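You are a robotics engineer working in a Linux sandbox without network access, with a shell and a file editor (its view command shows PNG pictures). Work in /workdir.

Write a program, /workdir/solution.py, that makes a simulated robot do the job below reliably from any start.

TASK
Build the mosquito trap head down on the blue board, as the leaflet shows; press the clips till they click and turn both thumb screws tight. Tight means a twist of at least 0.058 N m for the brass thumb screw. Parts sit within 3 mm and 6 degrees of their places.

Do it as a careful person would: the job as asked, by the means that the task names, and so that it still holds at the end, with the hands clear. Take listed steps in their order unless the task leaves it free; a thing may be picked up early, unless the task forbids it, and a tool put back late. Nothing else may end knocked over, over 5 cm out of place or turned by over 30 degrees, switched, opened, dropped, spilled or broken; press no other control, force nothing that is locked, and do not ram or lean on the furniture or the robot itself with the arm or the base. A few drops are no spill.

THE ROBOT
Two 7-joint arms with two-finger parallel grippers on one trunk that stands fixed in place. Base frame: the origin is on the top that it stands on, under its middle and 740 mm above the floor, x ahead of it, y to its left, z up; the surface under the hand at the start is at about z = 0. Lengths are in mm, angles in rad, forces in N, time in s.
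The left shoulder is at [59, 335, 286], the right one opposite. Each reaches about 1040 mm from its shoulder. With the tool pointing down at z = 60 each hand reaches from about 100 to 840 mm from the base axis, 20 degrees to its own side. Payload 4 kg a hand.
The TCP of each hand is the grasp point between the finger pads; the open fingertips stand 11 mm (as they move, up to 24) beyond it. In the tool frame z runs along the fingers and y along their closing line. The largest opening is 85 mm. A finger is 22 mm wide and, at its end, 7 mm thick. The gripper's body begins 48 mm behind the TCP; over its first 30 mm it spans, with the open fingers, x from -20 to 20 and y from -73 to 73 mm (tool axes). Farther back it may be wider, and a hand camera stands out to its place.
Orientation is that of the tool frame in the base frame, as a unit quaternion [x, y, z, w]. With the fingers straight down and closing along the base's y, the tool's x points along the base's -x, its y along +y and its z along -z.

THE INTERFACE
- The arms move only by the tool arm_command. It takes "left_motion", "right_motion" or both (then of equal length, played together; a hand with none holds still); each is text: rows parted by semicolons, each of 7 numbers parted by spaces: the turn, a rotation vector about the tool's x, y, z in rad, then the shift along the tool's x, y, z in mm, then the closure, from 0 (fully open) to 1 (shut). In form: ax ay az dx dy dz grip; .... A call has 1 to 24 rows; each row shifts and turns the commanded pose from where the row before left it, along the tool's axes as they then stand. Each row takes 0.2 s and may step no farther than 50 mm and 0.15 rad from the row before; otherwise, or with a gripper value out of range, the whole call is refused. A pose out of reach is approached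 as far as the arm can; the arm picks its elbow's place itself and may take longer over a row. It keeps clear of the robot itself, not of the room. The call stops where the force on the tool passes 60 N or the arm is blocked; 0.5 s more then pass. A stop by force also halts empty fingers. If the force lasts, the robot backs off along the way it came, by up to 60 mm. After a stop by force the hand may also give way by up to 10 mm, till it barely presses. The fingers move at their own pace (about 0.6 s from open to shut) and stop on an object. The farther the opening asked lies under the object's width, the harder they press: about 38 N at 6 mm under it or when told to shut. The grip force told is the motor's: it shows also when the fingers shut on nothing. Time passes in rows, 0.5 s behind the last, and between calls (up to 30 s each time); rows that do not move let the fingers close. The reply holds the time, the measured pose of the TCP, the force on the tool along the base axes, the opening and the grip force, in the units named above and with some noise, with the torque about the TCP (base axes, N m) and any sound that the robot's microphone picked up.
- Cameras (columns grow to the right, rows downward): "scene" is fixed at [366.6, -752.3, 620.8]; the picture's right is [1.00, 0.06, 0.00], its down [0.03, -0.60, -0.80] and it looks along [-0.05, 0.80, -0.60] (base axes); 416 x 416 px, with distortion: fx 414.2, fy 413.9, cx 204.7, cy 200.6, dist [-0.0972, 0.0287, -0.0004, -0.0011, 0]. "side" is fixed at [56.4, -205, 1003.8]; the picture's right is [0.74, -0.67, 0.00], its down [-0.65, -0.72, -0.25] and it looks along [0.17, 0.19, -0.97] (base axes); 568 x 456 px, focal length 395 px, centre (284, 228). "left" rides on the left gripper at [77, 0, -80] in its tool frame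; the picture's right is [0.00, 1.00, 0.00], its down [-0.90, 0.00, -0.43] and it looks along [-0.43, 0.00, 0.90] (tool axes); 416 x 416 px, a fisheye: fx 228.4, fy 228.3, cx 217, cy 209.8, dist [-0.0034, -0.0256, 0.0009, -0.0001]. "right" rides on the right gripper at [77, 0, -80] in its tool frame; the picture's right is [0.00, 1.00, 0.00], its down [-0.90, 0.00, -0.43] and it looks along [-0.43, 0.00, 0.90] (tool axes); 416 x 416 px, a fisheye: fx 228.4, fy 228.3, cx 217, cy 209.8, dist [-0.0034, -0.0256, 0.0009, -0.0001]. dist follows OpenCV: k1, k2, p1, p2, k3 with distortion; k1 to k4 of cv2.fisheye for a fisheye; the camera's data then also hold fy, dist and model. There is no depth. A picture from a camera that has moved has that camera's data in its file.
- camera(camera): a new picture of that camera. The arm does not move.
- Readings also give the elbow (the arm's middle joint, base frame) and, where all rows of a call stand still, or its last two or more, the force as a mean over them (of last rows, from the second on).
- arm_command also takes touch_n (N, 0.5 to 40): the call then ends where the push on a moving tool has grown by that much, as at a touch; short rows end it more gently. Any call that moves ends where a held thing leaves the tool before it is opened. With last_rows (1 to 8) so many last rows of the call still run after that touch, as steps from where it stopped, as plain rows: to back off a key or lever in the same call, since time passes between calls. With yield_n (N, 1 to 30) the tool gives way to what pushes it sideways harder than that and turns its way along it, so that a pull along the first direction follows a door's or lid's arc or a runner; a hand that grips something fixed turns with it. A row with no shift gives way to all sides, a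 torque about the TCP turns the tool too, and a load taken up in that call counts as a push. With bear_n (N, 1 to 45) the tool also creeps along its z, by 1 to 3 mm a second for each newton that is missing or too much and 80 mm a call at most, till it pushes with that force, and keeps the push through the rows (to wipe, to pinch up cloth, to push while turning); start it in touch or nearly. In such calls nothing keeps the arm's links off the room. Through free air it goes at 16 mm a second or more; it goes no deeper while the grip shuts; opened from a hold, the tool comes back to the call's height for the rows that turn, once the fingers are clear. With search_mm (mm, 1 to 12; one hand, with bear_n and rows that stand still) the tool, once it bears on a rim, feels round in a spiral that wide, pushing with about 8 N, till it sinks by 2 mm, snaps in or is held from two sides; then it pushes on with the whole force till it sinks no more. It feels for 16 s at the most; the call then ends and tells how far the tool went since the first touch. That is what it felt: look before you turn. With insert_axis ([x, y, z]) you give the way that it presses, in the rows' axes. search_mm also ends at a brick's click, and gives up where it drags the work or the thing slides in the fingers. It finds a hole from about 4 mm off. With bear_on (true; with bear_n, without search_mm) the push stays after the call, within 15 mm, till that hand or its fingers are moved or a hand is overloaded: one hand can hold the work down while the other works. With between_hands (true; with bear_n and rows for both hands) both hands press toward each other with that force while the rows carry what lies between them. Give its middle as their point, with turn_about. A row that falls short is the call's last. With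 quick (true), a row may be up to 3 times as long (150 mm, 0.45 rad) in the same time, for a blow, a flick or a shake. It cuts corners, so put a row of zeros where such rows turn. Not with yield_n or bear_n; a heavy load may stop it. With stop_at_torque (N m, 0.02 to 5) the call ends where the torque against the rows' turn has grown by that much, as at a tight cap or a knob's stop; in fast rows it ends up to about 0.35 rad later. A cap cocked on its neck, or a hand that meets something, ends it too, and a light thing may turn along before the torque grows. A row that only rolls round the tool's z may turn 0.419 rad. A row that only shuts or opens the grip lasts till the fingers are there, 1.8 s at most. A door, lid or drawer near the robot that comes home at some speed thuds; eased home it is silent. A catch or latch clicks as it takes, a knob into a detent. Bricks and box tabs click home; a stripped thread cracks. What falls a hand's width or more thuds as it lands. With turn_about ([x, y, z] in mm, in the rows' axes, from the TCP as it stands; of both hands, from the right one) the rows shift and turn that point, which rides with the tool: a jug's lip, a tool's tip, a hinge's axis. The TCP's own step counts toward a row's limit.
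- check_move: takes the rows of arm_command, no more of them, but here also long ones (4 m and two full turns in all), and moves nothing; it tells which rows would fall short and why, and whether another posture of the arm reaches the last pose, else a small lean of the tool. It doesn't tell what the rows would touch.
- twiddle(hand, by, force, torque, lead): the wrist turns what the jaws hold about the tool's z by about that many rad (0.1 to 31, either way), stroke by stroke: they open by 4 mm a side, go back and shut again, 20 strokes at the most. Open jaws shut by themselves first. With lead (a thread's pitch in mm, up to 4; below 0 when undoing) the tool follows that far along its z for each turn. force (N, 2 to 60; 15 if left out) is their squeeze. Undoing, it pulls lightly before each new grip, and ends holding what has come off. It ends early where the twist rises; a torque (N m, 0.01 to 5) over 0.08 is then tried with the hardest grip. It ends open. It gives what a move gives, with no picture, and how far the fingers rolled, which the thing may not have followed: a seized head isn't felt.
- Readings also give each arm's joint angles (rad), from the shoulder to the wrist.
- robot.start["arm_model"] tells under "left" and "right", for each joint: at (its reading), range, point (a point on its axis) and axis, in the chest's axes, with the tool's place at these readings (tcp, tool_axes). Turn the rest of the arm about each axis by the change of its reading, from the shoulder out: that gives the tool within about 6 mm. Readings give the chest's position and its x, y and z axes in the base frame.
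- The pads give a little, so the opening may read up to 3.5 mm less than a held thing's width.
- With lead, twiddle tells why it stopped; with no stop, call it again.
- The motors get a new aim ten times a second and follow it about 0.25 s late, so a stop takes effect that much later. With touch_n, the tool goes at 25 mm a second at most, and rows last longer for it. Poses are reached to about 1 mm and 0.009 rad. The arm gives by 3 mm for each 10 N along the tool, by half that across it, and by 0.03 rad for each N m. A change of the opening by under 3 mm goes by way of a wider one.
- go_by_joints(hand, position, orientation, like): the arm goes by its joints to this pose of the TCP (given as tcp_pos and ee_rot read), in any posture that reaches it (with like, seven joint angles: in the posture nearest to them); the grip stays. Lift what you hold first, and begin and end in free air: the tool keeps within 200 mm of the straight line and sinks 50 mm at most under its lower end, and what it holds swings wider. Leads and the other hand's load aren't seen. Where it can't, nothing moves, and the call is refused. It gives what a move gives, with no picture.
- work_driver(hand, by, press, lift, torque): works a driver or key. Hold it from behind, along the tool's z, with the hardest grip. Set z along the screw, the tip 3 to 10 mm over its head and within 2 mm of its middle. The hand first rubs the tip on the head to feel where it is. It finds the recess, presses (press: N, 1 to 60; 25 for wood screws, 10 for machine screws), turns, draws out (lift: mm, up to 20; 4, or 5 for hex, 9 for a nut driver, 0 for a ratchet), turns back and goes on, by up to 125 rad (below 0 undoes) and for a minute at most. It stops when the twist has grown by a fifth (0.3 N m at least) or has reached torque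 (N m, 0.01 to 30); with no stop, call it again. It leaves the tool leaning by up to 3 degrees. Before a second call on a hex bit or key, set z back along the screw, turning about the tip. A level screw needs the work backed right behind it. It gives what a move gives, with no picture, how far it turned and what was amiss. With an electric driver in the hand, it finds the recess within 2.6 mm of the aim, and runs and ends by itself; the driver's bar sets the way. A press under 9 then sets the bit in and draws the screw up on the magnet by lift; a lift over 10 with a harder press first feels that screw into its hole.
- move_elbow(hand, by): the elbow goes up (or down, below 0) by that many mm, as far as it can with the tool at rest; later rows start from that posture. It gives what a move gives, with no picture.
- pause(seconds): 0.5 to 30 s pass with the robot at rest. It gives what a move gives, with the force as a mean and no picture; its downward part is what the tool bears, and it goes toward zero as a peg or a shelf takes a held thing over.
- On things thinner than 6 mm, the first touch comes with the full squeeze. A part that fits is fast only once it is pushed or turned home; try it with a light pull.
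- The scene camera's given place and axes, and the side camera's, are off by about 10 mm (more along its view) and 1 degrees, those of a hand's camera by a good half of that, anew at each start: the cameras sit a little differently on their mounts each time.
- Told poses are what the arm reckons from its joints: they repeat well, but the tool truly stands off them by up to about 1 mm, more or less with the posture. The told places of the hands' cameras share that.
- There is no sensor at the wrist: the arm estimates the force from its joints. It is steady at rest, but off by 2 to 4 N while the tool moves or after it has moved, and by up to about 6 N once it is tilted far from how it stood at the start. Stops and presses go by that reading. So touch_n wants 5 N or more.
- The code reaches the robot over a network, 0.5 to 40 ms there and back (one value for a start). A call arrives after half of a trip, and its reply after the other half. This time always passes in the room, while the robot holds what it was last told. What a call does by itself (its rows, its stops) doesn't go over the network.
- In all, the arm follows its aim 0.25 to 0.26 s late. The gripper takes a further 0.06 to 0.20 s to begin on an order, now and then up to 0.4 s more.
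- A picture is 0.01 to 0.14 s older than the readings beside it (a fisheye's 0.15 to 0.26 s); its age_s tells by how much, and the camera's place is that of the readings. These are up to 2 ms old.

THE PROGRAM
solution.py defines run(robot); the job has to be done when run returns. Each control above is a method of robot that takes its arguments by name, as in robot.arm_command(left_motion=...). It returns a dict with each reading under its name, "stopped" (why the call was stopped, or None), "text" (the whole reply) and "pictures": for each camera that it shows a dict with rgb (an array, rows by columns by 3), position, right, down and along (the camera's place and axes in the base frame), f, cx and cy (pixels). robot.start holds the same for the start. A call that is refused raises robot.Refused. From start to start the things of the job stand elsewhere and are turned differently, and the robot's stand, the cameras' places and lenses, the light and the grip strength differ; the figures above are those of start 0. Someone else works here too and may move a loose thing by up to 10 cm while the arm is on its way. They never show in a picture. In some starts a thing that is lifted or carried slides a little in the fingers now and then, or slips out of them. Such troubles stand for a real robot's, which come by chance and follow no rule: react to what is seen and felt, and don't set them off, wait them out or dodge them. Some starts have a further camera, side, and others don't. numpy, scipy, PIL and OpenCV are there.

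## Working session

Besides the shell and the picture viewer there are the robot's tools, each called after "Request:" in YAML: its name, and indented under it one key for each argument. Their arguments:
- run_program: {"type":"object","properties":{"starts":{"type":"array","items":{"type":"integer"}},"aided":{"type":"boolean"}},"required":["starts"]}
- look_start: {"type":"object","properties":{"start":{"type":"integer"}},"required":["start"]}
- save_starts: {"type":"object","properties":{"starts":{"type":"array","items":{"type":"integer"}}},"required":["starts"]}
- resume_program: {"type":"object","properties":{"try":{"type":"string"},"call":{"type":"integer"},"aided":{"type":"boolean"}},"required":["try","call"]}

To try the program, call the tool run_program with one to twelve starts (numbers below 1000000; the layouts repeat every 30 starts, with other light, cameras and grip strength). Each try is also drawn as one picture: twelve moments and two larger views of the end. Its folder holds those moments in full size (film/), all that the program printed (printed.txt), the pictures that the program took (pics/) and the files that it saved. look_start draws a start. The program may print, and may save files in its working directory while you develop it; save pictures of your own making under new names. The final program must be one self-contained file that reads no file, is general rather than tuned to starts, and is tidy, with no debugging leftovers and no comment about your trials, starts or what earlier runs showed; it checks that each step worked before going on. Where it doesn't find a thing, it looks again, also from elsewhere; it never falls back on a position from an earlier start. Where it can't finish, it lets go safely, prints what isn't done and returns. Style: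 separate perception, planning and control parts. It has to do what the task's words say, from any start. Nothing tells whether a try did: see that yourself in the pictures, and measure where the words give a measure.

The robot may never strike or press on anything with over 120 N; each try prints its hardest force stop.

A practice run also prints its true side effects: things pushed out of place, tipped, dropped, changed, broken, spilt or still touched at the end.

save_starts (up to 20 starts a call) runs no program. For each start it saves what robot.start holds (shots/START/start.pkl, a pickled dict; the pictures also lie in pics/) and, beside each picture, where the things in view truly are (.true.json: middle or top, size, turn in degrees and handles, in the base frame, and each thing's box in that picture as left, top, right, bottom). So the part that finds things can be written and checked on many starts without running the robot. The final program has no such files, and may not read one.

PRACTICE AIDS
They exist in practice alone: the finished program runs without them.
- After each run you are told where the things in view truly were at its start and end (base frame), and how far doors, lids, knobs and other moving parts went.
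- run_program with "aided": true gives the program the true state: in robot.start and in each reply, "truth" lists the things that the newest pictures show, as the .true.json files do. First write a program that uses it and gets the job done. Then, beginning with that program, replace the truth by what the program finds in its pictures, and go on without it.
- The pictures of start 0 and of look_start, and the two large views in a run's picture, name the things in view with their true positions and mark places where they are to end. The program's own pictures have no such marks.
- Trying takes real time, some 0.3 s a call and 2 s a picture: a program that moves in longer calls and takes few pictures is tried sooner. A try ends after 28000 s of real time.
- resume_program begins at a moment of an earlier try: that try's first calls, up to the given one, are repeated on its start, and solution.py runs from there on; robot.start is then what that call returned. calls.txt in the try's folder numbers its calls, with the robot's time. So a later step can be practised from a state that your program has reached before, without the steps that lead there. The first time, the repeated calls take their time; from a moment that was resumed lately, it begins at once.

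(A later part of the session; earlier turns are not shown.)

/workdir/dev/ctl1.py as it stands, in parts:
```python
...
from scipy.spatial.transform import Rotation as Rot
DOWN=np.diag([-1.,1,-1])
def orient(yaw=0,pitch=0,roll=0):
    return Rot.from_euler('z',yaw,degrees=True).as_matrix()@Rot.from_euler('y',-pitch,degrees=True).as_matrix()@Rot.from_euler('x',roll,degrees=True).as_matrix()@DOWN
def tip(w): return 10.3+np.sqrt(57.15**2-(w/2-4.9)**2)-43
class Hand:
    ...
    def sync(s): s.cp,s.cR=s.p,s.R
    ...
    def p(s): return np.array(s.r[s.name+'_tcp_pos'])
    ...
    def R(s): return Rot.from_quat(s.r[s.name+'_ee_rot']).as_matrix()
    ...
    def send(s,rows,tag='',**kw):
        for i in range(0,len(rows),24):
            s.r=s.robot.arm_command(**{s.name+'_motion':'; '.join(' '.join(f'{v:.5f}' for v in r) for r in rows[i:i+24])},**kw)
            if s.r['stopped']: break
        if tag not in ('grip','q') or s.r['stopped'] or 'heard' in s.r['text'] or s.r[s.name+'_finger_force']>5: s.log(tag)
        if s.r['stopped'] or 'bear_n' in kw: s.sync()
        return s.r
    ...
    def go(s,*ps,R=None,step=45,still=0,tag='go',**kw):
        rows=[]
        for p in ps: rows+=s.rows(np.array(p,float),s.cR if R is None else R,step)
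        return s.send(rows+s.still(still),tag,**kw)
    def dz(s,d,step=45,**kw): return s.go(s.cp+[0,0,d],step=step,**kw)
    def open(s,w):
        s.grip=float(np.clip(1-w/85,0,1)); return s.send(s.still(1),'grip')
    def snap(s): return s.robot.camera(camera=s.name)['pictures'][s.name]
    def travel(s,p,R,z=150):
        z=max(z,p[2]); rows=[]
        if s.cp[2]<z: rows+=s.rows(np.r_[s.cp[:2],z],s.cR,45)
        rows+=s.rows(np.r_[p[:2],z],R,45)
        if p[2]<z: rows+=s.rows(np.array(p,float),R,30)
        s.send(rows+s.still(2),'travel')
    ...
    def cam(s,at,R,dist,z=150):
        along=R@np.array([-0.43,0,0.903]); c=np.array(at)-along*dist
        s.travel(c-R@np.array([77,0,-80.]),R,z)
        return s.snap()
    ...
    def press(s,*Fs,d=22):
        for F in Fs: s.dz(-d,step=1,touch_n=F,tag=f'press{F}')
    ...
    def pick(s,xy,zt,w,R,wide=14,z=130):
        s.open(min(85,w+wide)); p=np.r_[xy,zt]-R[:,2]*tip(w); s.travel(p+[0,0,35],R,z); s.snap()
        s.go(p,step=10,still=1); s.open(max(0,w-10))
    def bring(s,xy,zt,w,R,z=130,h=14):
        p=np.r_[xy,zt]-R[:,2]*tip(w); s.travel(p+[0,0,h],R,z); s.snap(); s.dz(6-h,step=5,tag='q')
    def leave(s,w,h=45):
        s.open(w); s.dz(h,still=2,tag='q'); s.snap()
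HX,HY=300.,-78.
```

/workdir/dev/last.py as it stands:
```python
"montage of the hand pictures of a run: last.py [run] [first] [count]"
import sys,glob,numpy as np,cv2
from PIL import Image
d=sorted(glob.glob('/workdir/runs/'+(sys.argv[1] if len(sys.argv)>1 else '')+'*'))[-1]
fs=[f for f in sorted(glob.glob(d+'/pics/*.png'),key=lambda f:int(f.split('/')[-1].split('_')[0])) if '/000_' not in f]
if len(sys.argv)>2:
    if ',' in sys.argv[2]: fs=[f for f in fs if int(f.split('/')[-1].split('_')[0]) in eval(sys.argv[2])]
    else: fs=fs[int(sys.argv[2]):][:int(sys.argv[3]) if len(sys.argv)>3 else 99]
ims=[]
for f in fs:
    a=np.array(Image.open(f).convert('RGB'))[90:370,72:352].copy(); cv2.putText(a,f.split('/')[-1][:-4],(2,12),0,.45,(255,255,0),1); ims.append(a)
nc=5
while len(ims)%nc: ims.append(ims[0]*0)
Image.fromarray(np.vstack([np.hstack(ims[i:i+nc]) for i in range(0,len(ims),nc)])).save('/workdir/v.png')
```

```bash
cd /workdir; d=$(ls -d runs/* | tail -1); head -n -32 $d/printed.txt | grep -v travel | sed 's/  */ /g'| cut -c1-230; python3 dev/last.py 008 -15
```

```text
 1.5 r go [ 399.1 -349.8 280. ] e [-0.9 0.2 0. ] [-0. -0.1 -0. ] F [-0.9 2.3 0.1] w 85.1 0.0 el -456 
 2.6 l elb [431.7 157.7 278.3] e [0. 0. 0.] [0. 0. 0.] F [-0.1 -1. -0.4] w 85.1 0.0 el 334 ['left hand out of reach, approached as far as the arm can: row 1']
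 9.4 l go [248. 151.8 42. ] e [ 0. -0.2 -0.3] [0.2 0.3 0.2] F [-1.1 0.1 0. ] w 32.5 0.1 el 218 
 10.5 l grip [248.1 151.7 42. ] e [ 0.1 -0.3 -0.3] [0.2 0.2 0.2] F [-0.4 -0.4 0.5] w 17.6 34.9 el 218 
 14.7 l q [300.2 -78. 53.1] e [ 0.2 0. -0.2] [0. 0.2 0. ] F [-0.7 -1.2 0.8] w 17.6 35.3 el 122 
 16.4 l press6 [300.1 -77.7 51.1] e [ 0.1 0.3 19.8] [0.1 0.1 0. ] F [-1.1 0.2 -0.6] w 17.6 35.1 el 121 ['stopped in row 6 ']
 19.5 l grip [300.3 -77.9 96. ] e [ 0.2 -0.2 -0.1] [0. 0. 0.] F [-0.1 -1. -0.5] w 0.0 31.2 el 142 
 20.8 l go [299.9 -78.2 66.8] e [-0.1 -0.2 0.8] [0. 0. 0.] F [-0.5 -1. -0.2] w 0.0 30.2 el 129 
 23.1 l press6 [300.2 -78.2 61.9] e [ 0.2 -0.2 17.9] [0. 0. 0.] F [-0.6 -0.2 0.8] w 0.0 28.1 el 126 ['stopped in row 9 ']
 25.6 l press9 [300.5 -78.4 57.3] e [ 0.3 -0.2 17.4] [-0. 0.2 0. ] F [-1. -0.2 1.9] w 0.0 30.4 el 123 ['heard: snap', 'stopped in row 10']
 27.7 l press12 [300.6 -78.5 57.3] e [ 0.1 -0.1 22. ] [ 0. -0.2 -0. ] F [-2. 1. 1.1] w 0.0 30.3 el 123 ['stopped in row 8 ']
 30.2 l press15 [300.7 -78.7 57.2] e [ 0.1 -0.2 21.9] [0. 0. 0.] F [-1.3 0.5 1.5] w 0.0 30.8 el 123 ['stopped in row 10']
 31.3 l go [299.9 -77.8 96.8] e [-0.8 0.9 -0.4] [-0.1 0.1 0.2] F [-2. -0.4 0. ] w 0.0 30.9 el 144 
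 37.6 l go [329.1 169.7 43.9] e [-0.9 0.7 -1.2] [-0.1 0.1 0. ] F [ 0.1 -0.4 -0.3] w 36.1 0.1 el 310 
 38.7 l grip [329.2 169.7 44. ] e [-0.8 0.7 -1.1] [-0.1 0.1 0. ] F [ 0. -0.8 0.7] w 22.1 32.5 el 310 
 42.5 l q [299.7 -77.8 74.4] e [-0.3 0.2 -0.7] [0. 0.1 0. ] F [-0.8 0.1 -0.4] w 22.1 33.0 el 163 
 45.1 l press5 [299.3 -78.2 67.9] e [-0.7 -0.2 14.8] [0. 0. 0.] F [-0.3 -1. 0.4] w 22.1 32.6 el 160 ['heard: snap', 'stopped in row 10']
 46.7 l press8 [299.3 -78.2 67.9] e [ 0. 0. 22.] [0. 0. 0.] F [-0.6 -0.6 1. ] w 22.1 32.6 el 160 ['stopped in row 5 ']
 48.7 l press11 [299.2 -78.2 67.9] e [-0.1 0. 22. ] [0. 0. 0.] F [-0.5 0. 0.9] w 22.1 32.3 el 160 ['stopped in row 7 ']
 50.8 l press14 [299.1 -78. 67.9] e [-0.1 0.2 22. ] [0. 0.1 0. ] F [-1.8 0.4 1.3] w 22.1 31.9 el 160 ['stopped in row 8 ']
 52.3 l pull [299.2 -77.8 69.8] e [ 0.1 0.2 -0.6] [-0.1 0. 0. ] F [ 0. -0.5 -1.8] w 22.1 32.4 el 160 
 53.0 l q [299.4 -77.8 68.1] e [0.3 0.2 0.2] [-0.1 0. 0. ] F [ 0.1 -0.6 0.2] w 22.1 32.8 el 159 
 61.4 l go [470.6 42.5 43. ] e [ 0.6 0.5 -0.8] [ 0.2 -0.3 0. ] F [ 0.2 -0.7 0. ] w 58.5 0.0 el 208 
 62.5 l grip [470.6 42.6 43.9] e [0.6 0.6 0.1] [ 0.2 -0.3 0. ] F [-0.4 0.3 0.5] w 44.0 31.9 el 208 
 66.7 l q [300.5 -77.3 75.3] e [ 0.5 0.7 -0.5] [-0.3 -0.2 -0.1] F [-0.8 -0.6 0.2] w 44.0 31.5 el 136 
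 67.4 l go [300.4 -77.3 72.6] e [ 0.4 0.7 -1.2] [-0.3 -0.2 -0.1] F [-1.6 -0.2 0.9] w 44.0 32.0 el 134 
 69.4 l press5 [300.5 -77.5 70. ] e [ 0.5 0.5 18.2] [-0.2 -0.7 -0.1] F [-1.1 -0.4 0.7] w 44.0 31.5 el 132 ['heard: snap', 'stopped in row 7 ']
 70.9 l pull [300.2 -77. 71.2] e [-0.3 0.5 -1.3] [ 0.1 0.7 -0.1] F [-0.9 -0.2 -1.6] w 44.0 31.8 el 133 
 71.6 l q [300.4 -77.5 70.7] e [-0.1 0. 0.7] [ 0.1 0.6 -0. ] F [-1.9 0.6 1.8] w 44.0 31.8 el 132 
 73.3 l press8 [301. -78.3 69.5] e [ 0.5 -0.8 21.5] [ 0. 0.6 -0. ] F [-0.6 0.6 1.3] w 44.0 31.7 el 132 ['heard: pop', 'stopped in row 6 ']
 74.8 l pull [300.4 -77.4 71.7] e [-0.6 0.9 -0.3] [ 0.1 0.1 -0. ] F [-0.9 0.5 -0.7] w 44.0 31.4 el 134 
 75.5 l q [300.5 -77.5 70.2] e [-0.5 0.8 0.7] [0. 0. 0.] F [-0.9 0.1 1.1] w 44.0 31.4 el 133 
 77.8 l press12 [300.6 -78. 69.3] e [-0.4 0.3 21.8] [-0. -0.3 -0.1] F [-1. 0.3 0.4] w 44.0 31.2 el 132 ['stopped in row 9 ']
 79.2 l pull [300.4 -77.9 71.3] e [-0.2 0.1 -0.5] [-0.1 0.1 0.1] F [ 0.1 0.5 -1.7] w 44.0 30.9 el 132 
 80.0 l q [300.3 -77.9 70. ] e [-0.3 0.1 0.7] [-0. 0. 0.1] F [0.2 0.7 1.3] w 44.0 30.9 el 132 
 82.4 l press16 [300.5 -77.4 69.2] e [-0.1 0.6 21.9] [-0. 0. 0.1] F [-0.3 -0.5 1. ] w 44.0 31.8 el 132 ['stopped in row 9 ']
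 83.9 l pull [300.2 -77.8 71.6] e [-0.3 -0.4 -0.1] [-0.1 0.1 -0. ] F [-1. -1. -0.8] w 44.0 31.9 el 133 
 84.6 l q [300.4 -77.6 70.2] e [-0.1 -0.2 1. ] [ 0. -0. -0.1] F [-1.2 -0.3 2.1] w 44.0 31.3 el 133 
 89.4 l press22 [300.8 -78.1 60.4] e [ 0.3 -0.7 13.2] [-0.4 0.1 -0.1] F [-1.6 -0.6 0.6] w 44.0 31.7 el 129 ['stopped in row 21']
 90.9 l pull [300.5 -77.8 63. ] e [-0.3 0.3 0.1] [ 0.5 -0. 0. ] F [-0.9 -0.8 -0.8] w 44.0 31.4 el 127 
 91.6 l q [300.6 -78.1 61.5] e [-0.2 0. 1.1] [ 0.5 -0. 0. ] F [-0.4 -1.7 2.3] w 44.0 31.1 el 128 
 100.1 l go [268.8 232.2 62. ] e [-1.3 0.2 3.1] [ 0.7 -0.1 0. ] F [-1.2 0.9 -0.9] w 26.0 0.3 el 390 
 101.2 l grip [268.8 232.2 62. ] e [-1.3 0.2 3.1] [ 0.7 -0.1 0. ] F [-1.3 1.3 -0.6] w 14.0 34.1 el 390 
 105.4 l q [ 305.1 -124.1 91.8] e [ 0. -0.1 -1.1] [ 0.7 -0.1 0. ] F [-1.8 -0.1 -0.1] w 14.0 34.1 el 150 
 106.1 l go [ 305.2 -124. 94.1] e [ 0.1 0. -0.8] [ 0.7 -0.1 0. ] F [-1.3 -0.1 -0.6] w 14.0 34.0 el 152 
 108.0 l press5 [ 304.8 -123.9 90.6] e [-0.3 0.1 17.7] [0.9 0.1 0. ] F [-1.7 0.4 -0.1] w 14.0 34.7 el 149 ['heard: snap', 'stopped in row 7 ']
 109.7 l press8 [ 304.8 -123.8 90.6] e [ 0. 0.1 22. ] [-0.5 -0.1 0. ] F [-0.9 0. 0.3] w 14.0 34.3 el 151 ['stopped in row 6 ']
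 111.7 l press12 [ 304.8 -123.8 90.6] e [ 0. 0. 22.] [0. 0. 0.] F [-1.2 0.3 0.5] w 14.0 34.2 el 151 ['stopped in row 8 ']
 114.1 l press16 [ 304.8 -123.9 90.5] e [ 0. -0.1 21.9] [-0.1 0.1 0. ] F [-1.1 1.6 0.4] w 14.0 34.2 el 152 ['stopped in row 9 ']
 115.6 l pull [ 304.5 -124.2 91.9] e [-0.3 -0.3 -1.1] [-0.1 -0.1 0. ] F [-0.7 0.3 -2.7] w 14.0 34.8 el 152 
 116.3 l q [ 304.4 -124.3 90.9] e [-0.4 -0.4 0.4] [ 0. -0.1 -0. ] F [-0.9 0.1 -1.6] w 14.0 34.4 el 152 
```

View /workdir/v.png

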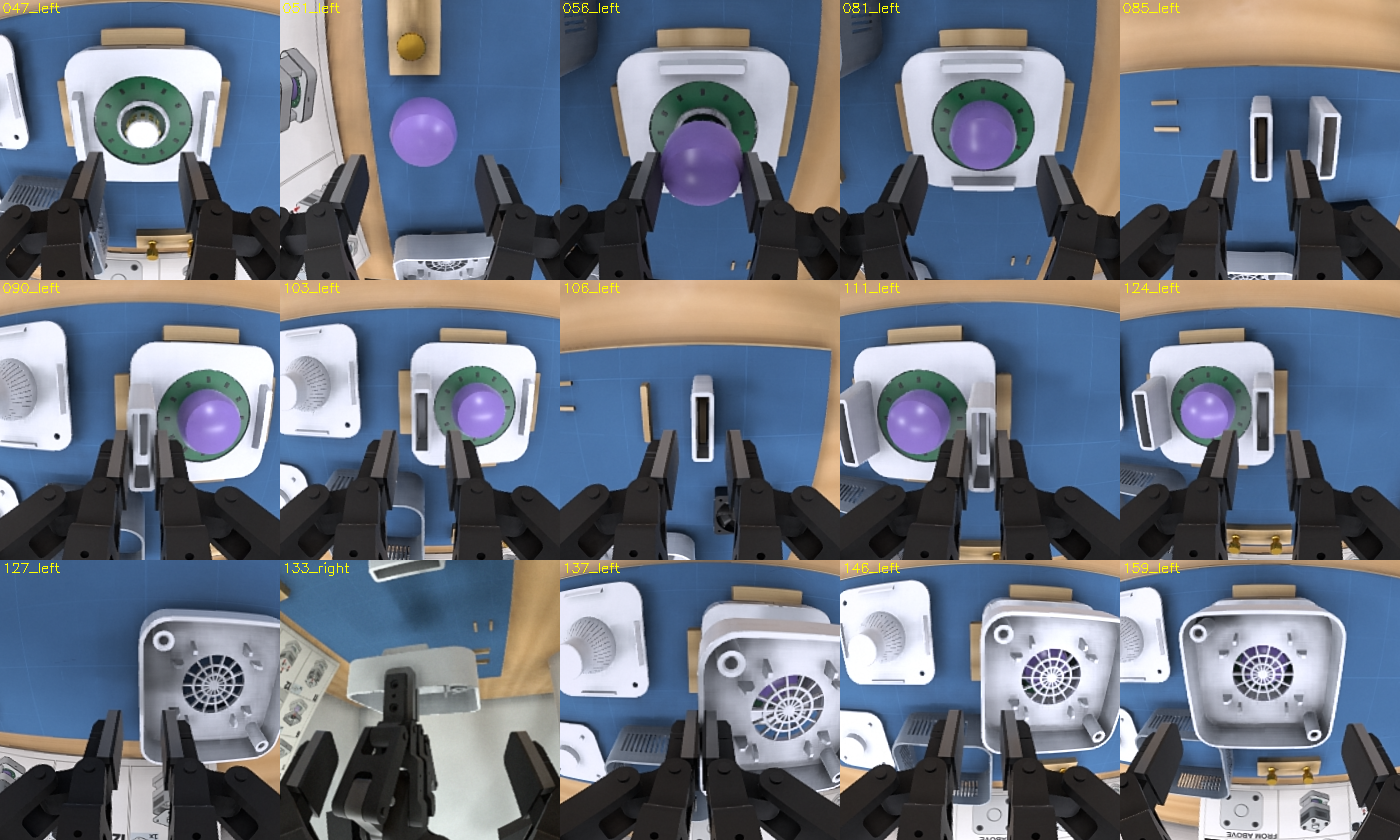

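```bash
cd /workdir; grep -E ' (66.7|69.4|73.3|191.4) s' runs/008_start0/calls.txt; python3 - <<'EOF'
s=open('dev/ctl1.py').read()
s=s.replace("DOWN=np.diag","import builtins\ndef print(*a):\n    with open('log.txt','a') as f: f.write(' '.join(' '.join(map(str,a)).split())+'\\n')\nDOWN=np.diag",1)
open('dev/ctl1.py','w').write(s)
EOF
cat dev/ctl1.py > solution.py; cat >> solution.py <<'EOF'
def run(robot):
    L=Hand(robot,'left');R=Hand(robot,'right')
    def pull():
        for i in range(6): L.dz(2,step=1,still=2,tag='pull')
        L.snap()
    def down():
        for i in range(11): L.dz(-1.5,step=.75,still=2,tag='down')
    pull(); L.dz(-8); down(); pull(); L.dz(5); L.snap()
EOF
```

```text
47 66.7 s arm_command
49 69.4 s arm_command
52 73.3 s arm_command
131 191.4 s arm_command
132 191.4 s camera
```

Request:
resume_program:
  try: "008_start0"
  call: 49

```text
start 0: the program ran to its end; ended at 101 s after 28 calls; force stops 0; side effects: ml dome is still touched; picture: runs/009_start0/film.png
truly, at the start (base frame, mm): small square fan middle [360.0, 312.0, 20.0], turned -90.0 degrees; funnel cover middle [280.0, -238.0, 42.0], turned -90.0 degrees; lithium cell middle [248.0, 152.0, 21.0], turned -90.0 degrees; round led disc middle [330.0, 169.0, 22.0], turned -90.0 degrees; purple light dome middle [470.0, 42.0, 25.0], turned -90.0 degrees; side post middle [265.0, 232.0, 30.0], turned -90.0 degrees; side post middle [265.0, 277.0, 30.0], turned -90.0 degrees; fan housing middle [445.0, 212.0, 31.0], turned -90.0 degrees; brass thumb screw middle [475.0, -18.0, 31.0], turned -90.0 degrees; brass thumb screw middle [475.0, -68.0, 31.0], turned -90.0 degrees; grey catch cage middle [435.0, -178.0, 41.0], turned -90.0 degrees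; studded bottom plate middle [435.0, -321.0, 22.0], turned -90.0 degrees; rubber foot middle [238.0, -333.0, 19.0], turned -90.0 degrees; rubber foot middle [272.0, -369.0, 19.0], turned -90.0 degrees; rubber foot middle [306.0, -333.0, 19.0], turned -90.0 degrees; rubber foot middle [340.0, -369.0, 19.0], turned -90.0 degrees
truly, at the end (base frame, mm): small square fan middle [360.0, 312.0, 20.0], turned -90.0 degrees; funnel cover middle [280.0, -238.0, 42.0], turned -90.0 degrees; lithium cell middle [300.0, -79.0, 25.0], turned -90.0 degrees; round led disc middle [300.0, -78.0, 54.0], turned -90.0 degrees; purple light dome middle [300.0, -78.0, 60.0], turned -90.0 degrees; side post middle [265.0, 232.0, 30.0], turned -90.0 degrees; side post middle [265.0, 277.0, 30.0], turned -90.0 degrees; fan housing middle [445.0, 212.0, 31.0], turned -90.0 degrees; brass thumb screw middle [475.0, -18.0, 31.0], turned -90.0 degrees; brass thumb screw middle [475.0, -68.0, 31.0], turned -90.0 degrees; grey catch cage middle [435.0, -178.0, 41.0], turned -90.0 degrees; studded bottom plate middle [435.0, -321.0, 22.0], turned -90.0 degrees; rubber foot middle [238.0, -333.0, 19.0], turned -90.0 degrees; rubber foot middle [272.0, -369.0, 19.0], turned -90.0 degrees; rubber foot middle [306.0, -333.0, 19.0], turned -90.0 degrees; rubber foot middle [340.0, -369.0, 19.0], turned -90.0 degrees
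```

```bash
cd /workdir; d=$(ls -d runs/* | tail -1); ls $d; cat $d/log.txt | cut -c1-200
```

```text
calls.txt
film
film.png
log.txt
pics
printed.txt
solution.py
70.7 l pull [300.6 -77.2 70.7] e [ 0.2 0.1 -1.4] [ 0.1 0.4 -0. ] F [-1.3 0. -1.7] w 44.0 32.2 el 133
72.0 l pull [300.5 -77.1 73.2] e [ 0.1 0.2 -0.9] [ 0.1 0.4 -0. ] F [-1.3 -0.1 -1.3] w 44.0 31.1 el 133
73.3 l pull [300.6 -77.9 75.3] e [ 0.2 -0.6 -0.8] [ 0.1 0.4 -0. ] F [-0.7 0.4 -1.3] w 44.0 32.1 el 135
74.6 l pull [300.5 -77.5 77.5] e [ 0.1 -0.2 -0.6] [ 0.1 0.4 -0. ] F [-0.7 0. -2.5] w 44.0 31.7 el 136
75.9 l pull [300.2 -77.2 78.9] e [-0.2 0.1 -1.2] [ 0.1 0.4 -0. ] F [-0.9 -0.1 -2.5] w 44.0 31.3 el 137
77.2 l pull [300.4 -77.5 81.7] e [ 0. -0.2 -0.4] [ 0.1 0.4 -0. ] F [-1.4 -0.7 -2.9] w 44.0 32.0 el 137
77.9 l go [300.5 -77.6 73.3] e [ 0.1 -0.3 -0.8] [ 0.1 0.4 -0. ] F [-0.6 -0.8 -1.4] w 44.0 31.6 el 134
79.2 l down [300.3 -77.6 71.9] e [-0.1 -0.3 -0.7] [ 0.1 0.4 -0. ] F [ 0.6 -0.2 -2.2] w 44.0 31.8 el 133
80.5 l down [300.4 -77.8 70.7] e [ 0. -0.5 -0.4] [ 0.1 0.4 -0. ] F [ 0.1 -0.4 -1.7] w 44.0 31.6 el 131
81.8 l down [300.2 -77.9 70.4] e [-0.2 -0.6 0.8] [0.1 0.2 0. ] F [-1.1 0. 2.1] w 44.0 31.6 el 132
83.1 l down [300.5 -77.8 70. ] e [ 0.1 -0.5 1.9] [0.1 0.2 0.2] F [-1.1 0. 4.1] w 44.0 31.9 el 132 ['heard: pop']
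84.4 l down [300.6 -77.7 69.9] e [ 0.2 -0.4 3.3] [0. 0. 0.] F [-2.1 -0.5 5.8] w 44.0 31.4 el 132
85.7 l down [300.7 -78.2 69.4] e [ 0.3 -0.9 4.3] [0. 0. 0.] F [-1.3 0.2 7.5] w 44.0 31.5 el 131
87.0 l down [300.8 -78.2 69.4] e [ 0.4 -0.9 5.8] [0. 0. 0.] F [-3.1 0.8 9.8] w 44.0 31.6 el 130
88.3 l down [300.9 -78.3 69.3] e [ 0.5 -1. 7.2] [-0.2 0.2 0.1] F [-2.3 1.9 13.5] w 44.0 31.7 el 130
89.7 l down [301. -78.4 69.3] e [ 0.6 -1.1 8.7] [-0.2 0.2 0.1] F [-3. 2.4 15.5] w 44.0 31.7 el 132
91.0 l down [301.1 -78.4 69.2] e [ 0.7 -1.1 10.1] [-0.2 0.2 0.1] F [-2.8 3.1 17.4] w 44.0 31.6 el 132
92.2 l down [301.3 -78.9 67.8] e [ 0.9 -1.6 10.2] [-0.2 0.2 0.1] F [-3.1 3.2 18.9] w 44.0 32.0 el 131
93.6 l pull [301.4 -78.9 67.7] e [ 1. -1.6 8.1] [-0.2 0.2 0.1] F [-3.2 2.7 15.6] w 44.0 31.7 el 131
94.9 l pull [301.5 -78.9 67.8] e [ 1.1 -1.6 6.2] [-0.2 0.2 0.1] F [-2.6 2.1 11.7] w 44.0 32.2 el 131
96.2 l pull [301.5 -78.9 67.8] e [ 1.1 -1.6 4.2] [-0.2 0.2 0.1] F [-1.9 0. 7.7] w 44.0 32.3 el 131
97.5 l pull [301.2 -78.2 67.8] e [ 0.8 -0.9 2.2] [-0.3 0.3 -0. ] F [-0.9 -1.5 3.3] w 44.0 31.5 el 132
98.8 l pull [300.4 -77.1 68.3] e [0. 0.2 0.7] [0.1 0.4 0.1] F [-0.3 -0.6 -0.6] w 44.0 31.5 el 132
100.1 l pull [300.1 -77.6 70.2] e [-0.3 -0.3 0.6] [0.1 0.4 0.1] F [-0.2 -0.9 -1.1] w 44.0 31.4 el 132
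100.8 l go [300.1 -77.5 75.9] e [-0.3 -0.2 1.3] [0.1 0.4 0.1] F [-1.1 0.9 -1. ] w 44.0 31.8 el 135
```

```bash
cd /workdir; grep -E ' (42.5|115.6|114.1) s' runs/008_start0/calls.txt; cat >> dev/ctl1.py <<'EOF'
def curve(H,steps,tag=''):
    out=[]
    for d in steps:
        H.dz(d,step=1,still=2,tag='q2'); t=H.r['text']
        out.append(f"{H.cp[2]:.1f}/{H.p[2]:.1f}/{H.r[H.name+'_mean force'][2]:.1f}"+(' *'+t.split('heard:')[1].split('\n')[0] if 'heard' in t else ''))
    print(tag,' | '.join(out))
EOF
sed -i "s/if tag not in ('grip','q') or s.r\['stopped'\] or 'heard' in s.r\['text'\] or s.r\[s.name+'_finger_force'\]>5: s.log(tag)/if tag!='q2' and (tag not in ('grip','q') or s.r['stopped'] or 'heard' in s.r['text'] or (tag=='grip' and s.r[s.name+'_finger_force']>5)): s.log(tag)/" dev/ctl1.py
cat dev/ctl1.py > solution.py; cat >> solution.py <<'EOF'
def run(robot):
    L=Hand(robot,'left');R=Hand(robot,'right')
    curve(L,[-3]+[-.7]*12,'disc down'); curve(L,[.7]*12+[1.5]*4,'disc up'); curve(L,[-3]+[-1]*14,'disc down again');L.dz(4); L.leave(40)
    O=orient(0)
    L.pick([470,42],22,44,orient(90)); L.bring([HX,HY],48,44,O,h=28)
    curve(L,[-2]+[-.7]*16,'dome down'); curve(L,[.7]*14+[1.5]*4,'dome up'); L.snap(); curve(L,[-3]+[-.7]*16,'dome down'); L.dz(3); L.leave(60)
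EOF
```

```text
30 42.5 s arm_command
79 114.1 s arm_command
80 115.6 s arm_command
```

Request:
resume_program:
  try: "008_start0"
  call: 30

```text
start 0: the program ran to its end; ended at 172 s after 113 calls; force stops 0; side effects: none; picture: runs/010_start0/film.png
truly, at the start (base frame, mm): small square fan middle [360.0, 312.0, 20.0], turned -90.0 degrees; funnel cover middle [280.0, -238.0, 42.0], turned -90.0 degrees; lithium cell middle [248.0, 152.0, 21.0], turned -90.0 degrees; round led disc middle [330.0, 169.0, 22.0], turned -90.0 degrees; purple light dome middle [470.0, 42.0, 25.0], turned -90.0 degrees; side post middle [265.0, 232.0, 30.0], turned -90.0 degrees; side post middle [265.0, 277.0, 30.0], turned -90.0 degrees; fan housing middle [445.0, 212.0, 31.0], turned -90.0 degrees; brass thumb screw middle [475.0, -18.0, 31.0], turned -90.0 degrees; brass thumb screw middle [475.0, -68.0, 31.0], turned -90.0 degrees; grey catch cage middle [435.0, -178.0, 41.0], turned -90.0 degrees; studded bottom plate middle [435.0, -321.0, 22.0], turned -90.0 degrees; rubber foot middle [238.0, -333.0, 19.0], turned -90.0 degrees; rubber foot middle [272.0, -369.0, 19.0], turned -90.0 degrees; rubber foot middle [306.0, -333.0, 19.0], turned -90.0 degrees; rubber foot middle [340.0, -369.0, 19.0], turned -90.0 degrees
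truly, at the end (base frame, mm): small square fan middle [360.0, 312.0, 20.0], turned -90.0 degrees; funnel cover middle [280.0, -238.0, 42.0], turned -90.0 degrees; lithium cell middle [300.0, -78.0, 25.0], turned -90.0 degrees; round led disc middle [300.0, -78.0, 46.0], turned -90.0 degrees; purple light dome middle [300.0, -78.0, 52.0], turned 180.0 degrees; side post middle [265.0, 232.0, 30.0], turned -90.0 degrees; side post middle [265.0, 277.0, 30.0], turned -90.0 degrees; fan housing middle [445.0, 212.0, 31.0], turned -90.0 degrees; brass thumb screw middle [475.0, -18.0, 31.0], turned -90.0 degrees; brass thumb screw middle [475.0, -68.0, 31.0], turned -90.0 degrees; grey catch cage middle [435.0, -178.0, 41.0], turned -90.0 degrees; studded bottom plate middle [435.0, -321.0, 22.0], turned -90.0 degrees; rubber foot middle [238.0, -333.0, 19.0], turned -90.0 degrees; rubber foot middle [272.0, -369.0, 19.0], turned -90.0 degrees; rubber foot middle [306.0, -333.0, 19.0], turned -90.0 degrees; rubber foot middle [340.0, -369.0, 19.0], turned -90.0 degrees
```

```bash
cd /workdir; d=$(ls -d runs/* | tail -1); grep -E '^(disc|dome)' $d/log.txt
```

```text
disc down 71.5/71.7/0.0 | 70.8/70.6/-0.7 | 70.1/70.6/-0.6 | 69.4/69.4/0.3 | 68.7/69.1/0.8 | 68.0/68.5/2.1 * snap | 67.3/68.0/0.9 | 66.6/68.0/3.4 | 65.9/68.0/5.5 | 65.2/68.0/5.6 | 64.5/67.9/7.5 | 63.8/67.9/9.5 | 63.1/67.9/11.3
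disc up 63.8/67.9/9.3 | 64.5/67.9/7.4 | 65.2/67.9/7.4 | 65.9/68.0/4.6 | 66.6/68.0/3.4 | 67.3/68.0/3.4 | 68.0/68.0/1.1 | 68.7/68.4/-1.8 | 69.4/68.9/-2.0 | 70.1/69.7/-1.8 | 70.8/70.6/-2.5 | 71.5/71.1/-2.5 | 73.0/72.8/-1.8 | 74.5/74.3/-1.8 | 76.0/75.6/-2.0 | 77.5/78.0/-2.0
disc down again 74.5/75.6/-1.8 | 73.5/74.2/-2.3 | 72.5/73.2/-2.1 | 71.5/72.3/-1.5 | 70.5/71.7/-1.3 | 69.5/70.0/-1.5 | 68.5/69.2/-2.1 | 67.5/68.1/-1.8 | 66.5/67.8/0.5 | 65.5/67.7/4.9 | 64.5/67.7/6.9 | 63.5/67.7/8.9 | 62.5/67.7/11.0 | 61.5/67.7/12.9 | 60.5/67.9/15.1
dome down 73.8/74.1/0.0 | 73.1/72.9/1.0 | 72.4/71.7/1.0 | 71.7/71.8/0.9 | 71.0/71.2/2.0 | 70.3/70.5/1.3 * snap | 69.6/70.5/2.5 | 68.9/70.5/2.6 | 68.2/70.5/4.7 | 67.5/70.5/6.9 | 66.8/70.5/6.8 | 66.1/70.5/8.9 | 65.4/70.4/11.0 | 64.7/70.4/10.9 | 64.0/70.4/12.9 | 63.3/70.4/15.2 | 62.6/70.3/16.9
dome up 63.3/70.3/14.9 | 64.0/70.3/12.8 | 64.7/70.3/12.7 | 65.4/70.3/10.4 | 66.1/70.3/8.6 | 66.8/70.3/8.6 | 67.5/70.3/6.6 | 68.2/70.3/4.5 | 68.9/70.3/2.8 | 69.6/70.3/2.5 | 70.3/70.1/-0.1 | 71.0/70.5/-2.3 | 71.7/71.2/-2.1 | 72.4/71.7/-2.7 | 73.9/73.2/-2.4 | 75.4/74.8/-2.1 | 76.9/76.2/-2.7 | 78.4/78.0/-1.6
dome down 75.4/75.2/-1.5 | 74.7/74.7/-1.2 | 74.0/74.1/-1.1 | 73.3/73.1/-1.3 | 72.6/72.4/-1.7 | 71.9/71.9/-1.3 | 71.2/71.5/-1.5 | 70.5/70.4/-1.0 | 69.8/70.4/0.1 | 69.1/70.3/2.7 | 68.4/70.3/3.0 | 67.7/70.3/5.0 | 67.0/70.3/7.2 | 66.3/70.3/7.2 | 65.6/70.3/9.1 | 64.9/70.3/11.3 | 64.2/70.3/11.1
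```

```bash
cd /workdir; cat >> dev/ctl1.py <<'EOF'
def home_in(H,xy,z,Fs=(5,8,12,16,22),R=None):
    H.open(0); H.travel([*xy,z+23.7+6],H.cR if R is None else R,H.cp[2])
    for F in Fs:
        H.press(F)
        if 'heard' in H.r['text']: break
    H.dz(35,tag='q'); H.open(70); H.dz(1,still=2,tag='q'); H.snap()
def setdown(H,xy,zt,w,R,z=130,h=14,gap=2.5):
    p=np.r_[xy,zt]-R[:,2]*tip(w); H.travel(p+[0,0,h],R,z); H.snap(); H.go(p+[0,0,gap],step=1.5,touch_n=5,tag='set')
EOF
cat dev/ctl1.py > solution.py; cat >> solution.py <<'EOF'
def run(robot):
    L=Hand(robot,'left');R=Hand(robot,'right')
    R.go([400,-350,280]); L.r=robot.move_elbow(hand='left',by=100); L.sync()
    O=orient(90); print('cell')
    L.pick([248,152],18,18,O); setdown(L,[HX,HY],22,18,O,h=25,gap=5); L.leave(26,25); home_in(L,[HX,HY],39)
    O=orient(0); print('disc')
    L.pick([330,169],21,22,O); setdown(L,[HX,HY],45,22,O); L.leave(40,25); home_in(L,[HX,HY],58)
    print('dome')
    L.pick([470,42],22,44,orient(90)); setdown(L,[HX,HY],48,44,orient(90),h=28); L.leave(60,30); home_in(L,[HX,HY],66)
    O=orient(0,-15)
    for y0,y1 in ((232,HY-46),(277,HY+46)):
        print('post')
        L.pick([265,y0],35,14,O,wide=12); setdown(L,[HX,y1],63,14,O,h=20); L.leave(26,25); home_in(L,[HX,y1],78,R=orient(0))
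    O=orient(0); print('housing')
    L.pick([445,212-53.7],36,2.5,O,wide=18); setdown(L,[HX,HY-53.7],92.5,2.5,O,z=150,h=20); L.leave(20,30); home_in(L,[HX,HY],84)
    print('fan')
    L.pick([360,312],17,50,O,wide=14,z=180); setdown(L,[HX,HY],86,50,O,z=180,h=35); L.leave(58,45); home_in(L,[HX,HY],98)
    L.travel([380,200,250],O)
    print('cover')
    R.pick([280,-238],56,28,O,z=180); R.travel([280,-238,200],O,200); R.snap()
    L.cam([280,-238,150],orient(-90,75),260,z=150); L.travel([380,200,250],O)
    setdown(R,[HX,HY],139,28,O,z=200,h=20,gap=3); R.leave(50,30); home_in(R,[HX,HY],156)
EOF
```

```text
(no output)
```

Request:
run_program:
  starts: [0]

```text
start 0: the program ran to its end; ended at 225 s after 162 calls; force stops 0; side effects: none; picture: runs/011_start0/film.png
truly, at the start (base frame, mm): small square fan middle [360.0, 312.0, 20.0], turned -90.0 degrees; funnel cover middle [280.0, -238.0, 42.0], turned -90.0 degrees; lithium cell middle [248.0, 152.0, 21.0], turned -90.0 degrees; round led disc middle [330.0, 169.0, 22.0], turned -90.0 degrees; purple light dome middle [470.0, 42.0, 25.0], turned -90.0 degrees; side post middle [265.0, 232.0, 30.0], turned -90.0 degrees; side post middle [265.0, 277.0, 30.0], turned -90.0 degrees; fan housing middle [445.0, 212.0, 31.0], turned -90.0 degrees; brass thumb screw middle [475.0, -18.0, 31.0], turned -90.0 degrees; brass thumb screw middle [475.0, -68.0, 31.0], turned -90.0 degrees; grey catch cage middle [435.0, -178.0, 41.0], turned -90.0 degrees; studded bottom plate middle [435.0, -321.0, 22.0], turned -90.0 degrees; rubber foot middle [238.0, -333.0, 19.0], turned -90.0 degrees; rubber foot middle [272.0, -369.0, 19.0], turned -90.0 degrees; rubber foot middle [306.0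, -333.0, 19.0], turned -90.0 degrees; rubber foot middle [340.0, -369.0, 19.0], turned -90.0 degrees
truly, at the end (base frame, mm): small square fan middle [301.0, -78.0, 89.0], turned -90.0 degrees; funnel cover middle [300.0, -78.0, 125.0], turned -90.0 degrees; lithium cell middle [300.0, -78.0, 25.0], turned -90.0 degrees; round led disc middle [300.0, -78.0, 46.0], turned -90.0 degrees; purple light dome middle [300.0, -78.0, 52.0], turned -90.0 degrees; side post middle [300.0, -124.0, 59.0], turned -90.0 degrees; side post middle [301.0, -32.0, 59.0], turned -90.0 degrees; fan housing middle [300.0, -78.0, 88.0], turned -90.0 degrees; brass thumb screw middle [475.0, -18.0, 31.0], turned -90.0 degrees; brass thumb screw middle [475.0, -68.0, 31.0], turned -90.0 degrees; grey catch cage middle [435.0, -178.0, 41.0], turned -90.0 degrees; studded bottom plate middle [435.0, -321.0, 22.0], turned -90.0 degrees; rubber foot middle [238.0, -333.0, 19.0], turned -90.0 degrees; rubber foot middle [272.0, -369.0, 19.0], turned -90.0 degrees; rubber foot middle [306.0, -333.0, 19.0], turned -90.0 degrees; rubber foot middle [340.0, -369.0, 19.0], turned -90.0 degrees
```

```bash
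cd /workdir; d=$(ls -d runs/* | tail -1); echo $d; grep -vE ' (travel|go) .*el -?[0-9]+$' $d/log.txt | grep -v 'w 0.0 .*el [0-9]*$' | sed -E 's/ e \[[^]]*\] \[[^]]*\]//' | cut -c1-200; python3 dev/last.py 011 -15
```

```text
runs/011_start0
cell
10.5 l grip [248.1 151.7 42. ] F [-0.4 -0.4 0.5] w 17.6 34.9 el 218
16.7 l set [300. -77.8 52.4] F [-1. 0.8 3.6] w 17.6 35.3 el 121
23.6 l press5 [300.9 -77.8 62.7] F [-0.8 -0.1 0.9] w 0.0 30.5 el 127 ['stopped in row 10']
25.6 l press8 [300.8 -78. 62.2] F [-1.4 -0.7 -0.2] w 0.0 30.6 el 127 ['stopped in row 7 ']
28.6 l press12 [300.8 -78.3 57.1] F [-1.7 0.9 1.4] w 0.0 30.2 el 124 ['heard: snap', 'stopped in row 12']
disc
38.9 l grip [329.1 169.3 44.8] F [-0.1 -0.9 0.6] w 22.1 31.5 el 310
43.9 l set [299.4 -77.8 71.4] F [-0.8 -0.4 0.1] w 22.1 31.6 el 162
51.2 l press5 [299.7 -78.2 79.9] F [-1.3 0.2 1.3] w 0.0 25.9 el 164 ['heard: snap', 'stopped in row 11']
dome
61.6 l grip [469.7 42. 43.9] F [ 0. -0.5 0.3] w 44.0 33.3 el 208
68.2 l set [299.3 -77.8 71.7] F [-1.2 -0.9 0.7] w 44.0 33.3 el 132
75.0 l press5 [300. -77.5 88.5] F [-0.4 1. 1. ] w 0.0 28.5 el 140 ['heard: snap', 'stopped in row 10']
post
85.4 l grip [270.5 231.5 58.2] F [-1.8 0.6 0. ] w 14.0 36.1 el 403
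91.4 l set [ 306.1 -124.5 88.2] F [-1.4 -0.4 0.2] w 14.0 35.7 el 154
98.7 l press5 [ 299.9 -124.5 100.5] F [0. 0. 0.9] w 0.0 30.2 el 141 ['heard: snap', 'stopped in row 11']
post
108.7 l grip [271.1 277.4 57.8] F [-2.1 0.4 0.2] w 14.0 31.6 el 434
114.5 l set [306.3 -31.6 88.3] F [-1.3 0.5 0.1] w 14.0 31.6 el 224
121.4 l press5 [300.2 -31.7 100.7] F [-0.5 0.5 1.9] w 0.0 30.3 el 205 ['heard: snap', 'stopped in row 10']
housing
130.6 l grip [444.2 158.9 59.4] F [-0.2 0.4 0.3] w 2.5 32.5 el 346
136.6 l set [ 300.1 -131. 118.4] F [-1.5 -0.8 -0.6] w 2.5 32.5 el 145
144.4 l press5 [300.1 -77. 104.9] F [-0.9 0.2 0.6] w 0.0 30.7 el 179 ['heard: snap', 'stopped in row 11']
fan
154.7 l grip [360.5 311.5 37.4] F [-1.2 -0.5 0.5] w 50.1 32.6 el 413
163.6 l set [299.6 -77.6 108.6] F [1.1 0.7 1.2] w 50.1 31.8 el 179
170.8 l press5 [299.7 -78.3 119.9] F [-1. 0.2 0.6] w 0.0 30.9 el 183 ['stopped in row 11']
172.4 l press8 [299.8 -78.4 119.9] F [-0.3 0. 0.7] w 0.0 27.9 el 183 ['stopped in row 6 ']
174.6 l press12 [299.7 -78.6 119.9] F [-0.9 -0.1 1.6] w 0.0 27.8 el 183 ['stopped in row 8 ']
177.0 l press16 [299.7 -78.3 119.9] F [-1.3 0.7 0.9] w 0.0 28.0 el 183 ['stopped in row 9 ']
180.0 l press22 [299.8 -78.6 119.9] F [-0.4 0.6 0.3] w 0.0 28.0 el 183 ['stopped in row 13']
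cover
192.1 r grip [ 279.5 -237.4 79.3] F [-0.7 0.5 0.8] w 30.0 37.6 el -378
196.4 l travel [323.5 38. 195.7] F [-0.4 -2.4 0.5] w 70.0 0.0 el 418 ['left hand out of reach, approached as far as the arm can: row 9 (row 9: joint 4, 7 at its end (1 is at the shoulder); short by 20
206.3 r set [299.5 -77.3 165.6] F [-0.3 0.8 0.2] w 30.0 37.9 el -324
209.6 r grip [299.3 -77.2 195.4] F [ 0.2 1.6 -1.1] w 0.0 30.3 el -334
213.7 r press5 [299.3 -77.9 177.2] F [-0.7 1.7 2.9] w 0.0 27.9 el -329 ['stopped in row 12']
215.2 r press8 [299.4 -77.7 177.2] F [-0.4 2. 2.6] w 0.0 30.1 el -329 ['stopped in row 5 ']
216.9 r press12 [299.4 -77.6 177.2] F [-0.4 1.1 2.8] w 0.0 27.8 el -329 ['stopped in row 6 ']
219.0 r press16 [299.6 -77.4 177.2] F [-0.1 1.2 2.6] w 0.0 27.8 el -329 ['stopped in row 8 ']
221.5 r press22 [300. -77. 177.1] F [-1.2 0.9 2.1] w 0.0 27.5 el -329 ['stopped in row 10']
```

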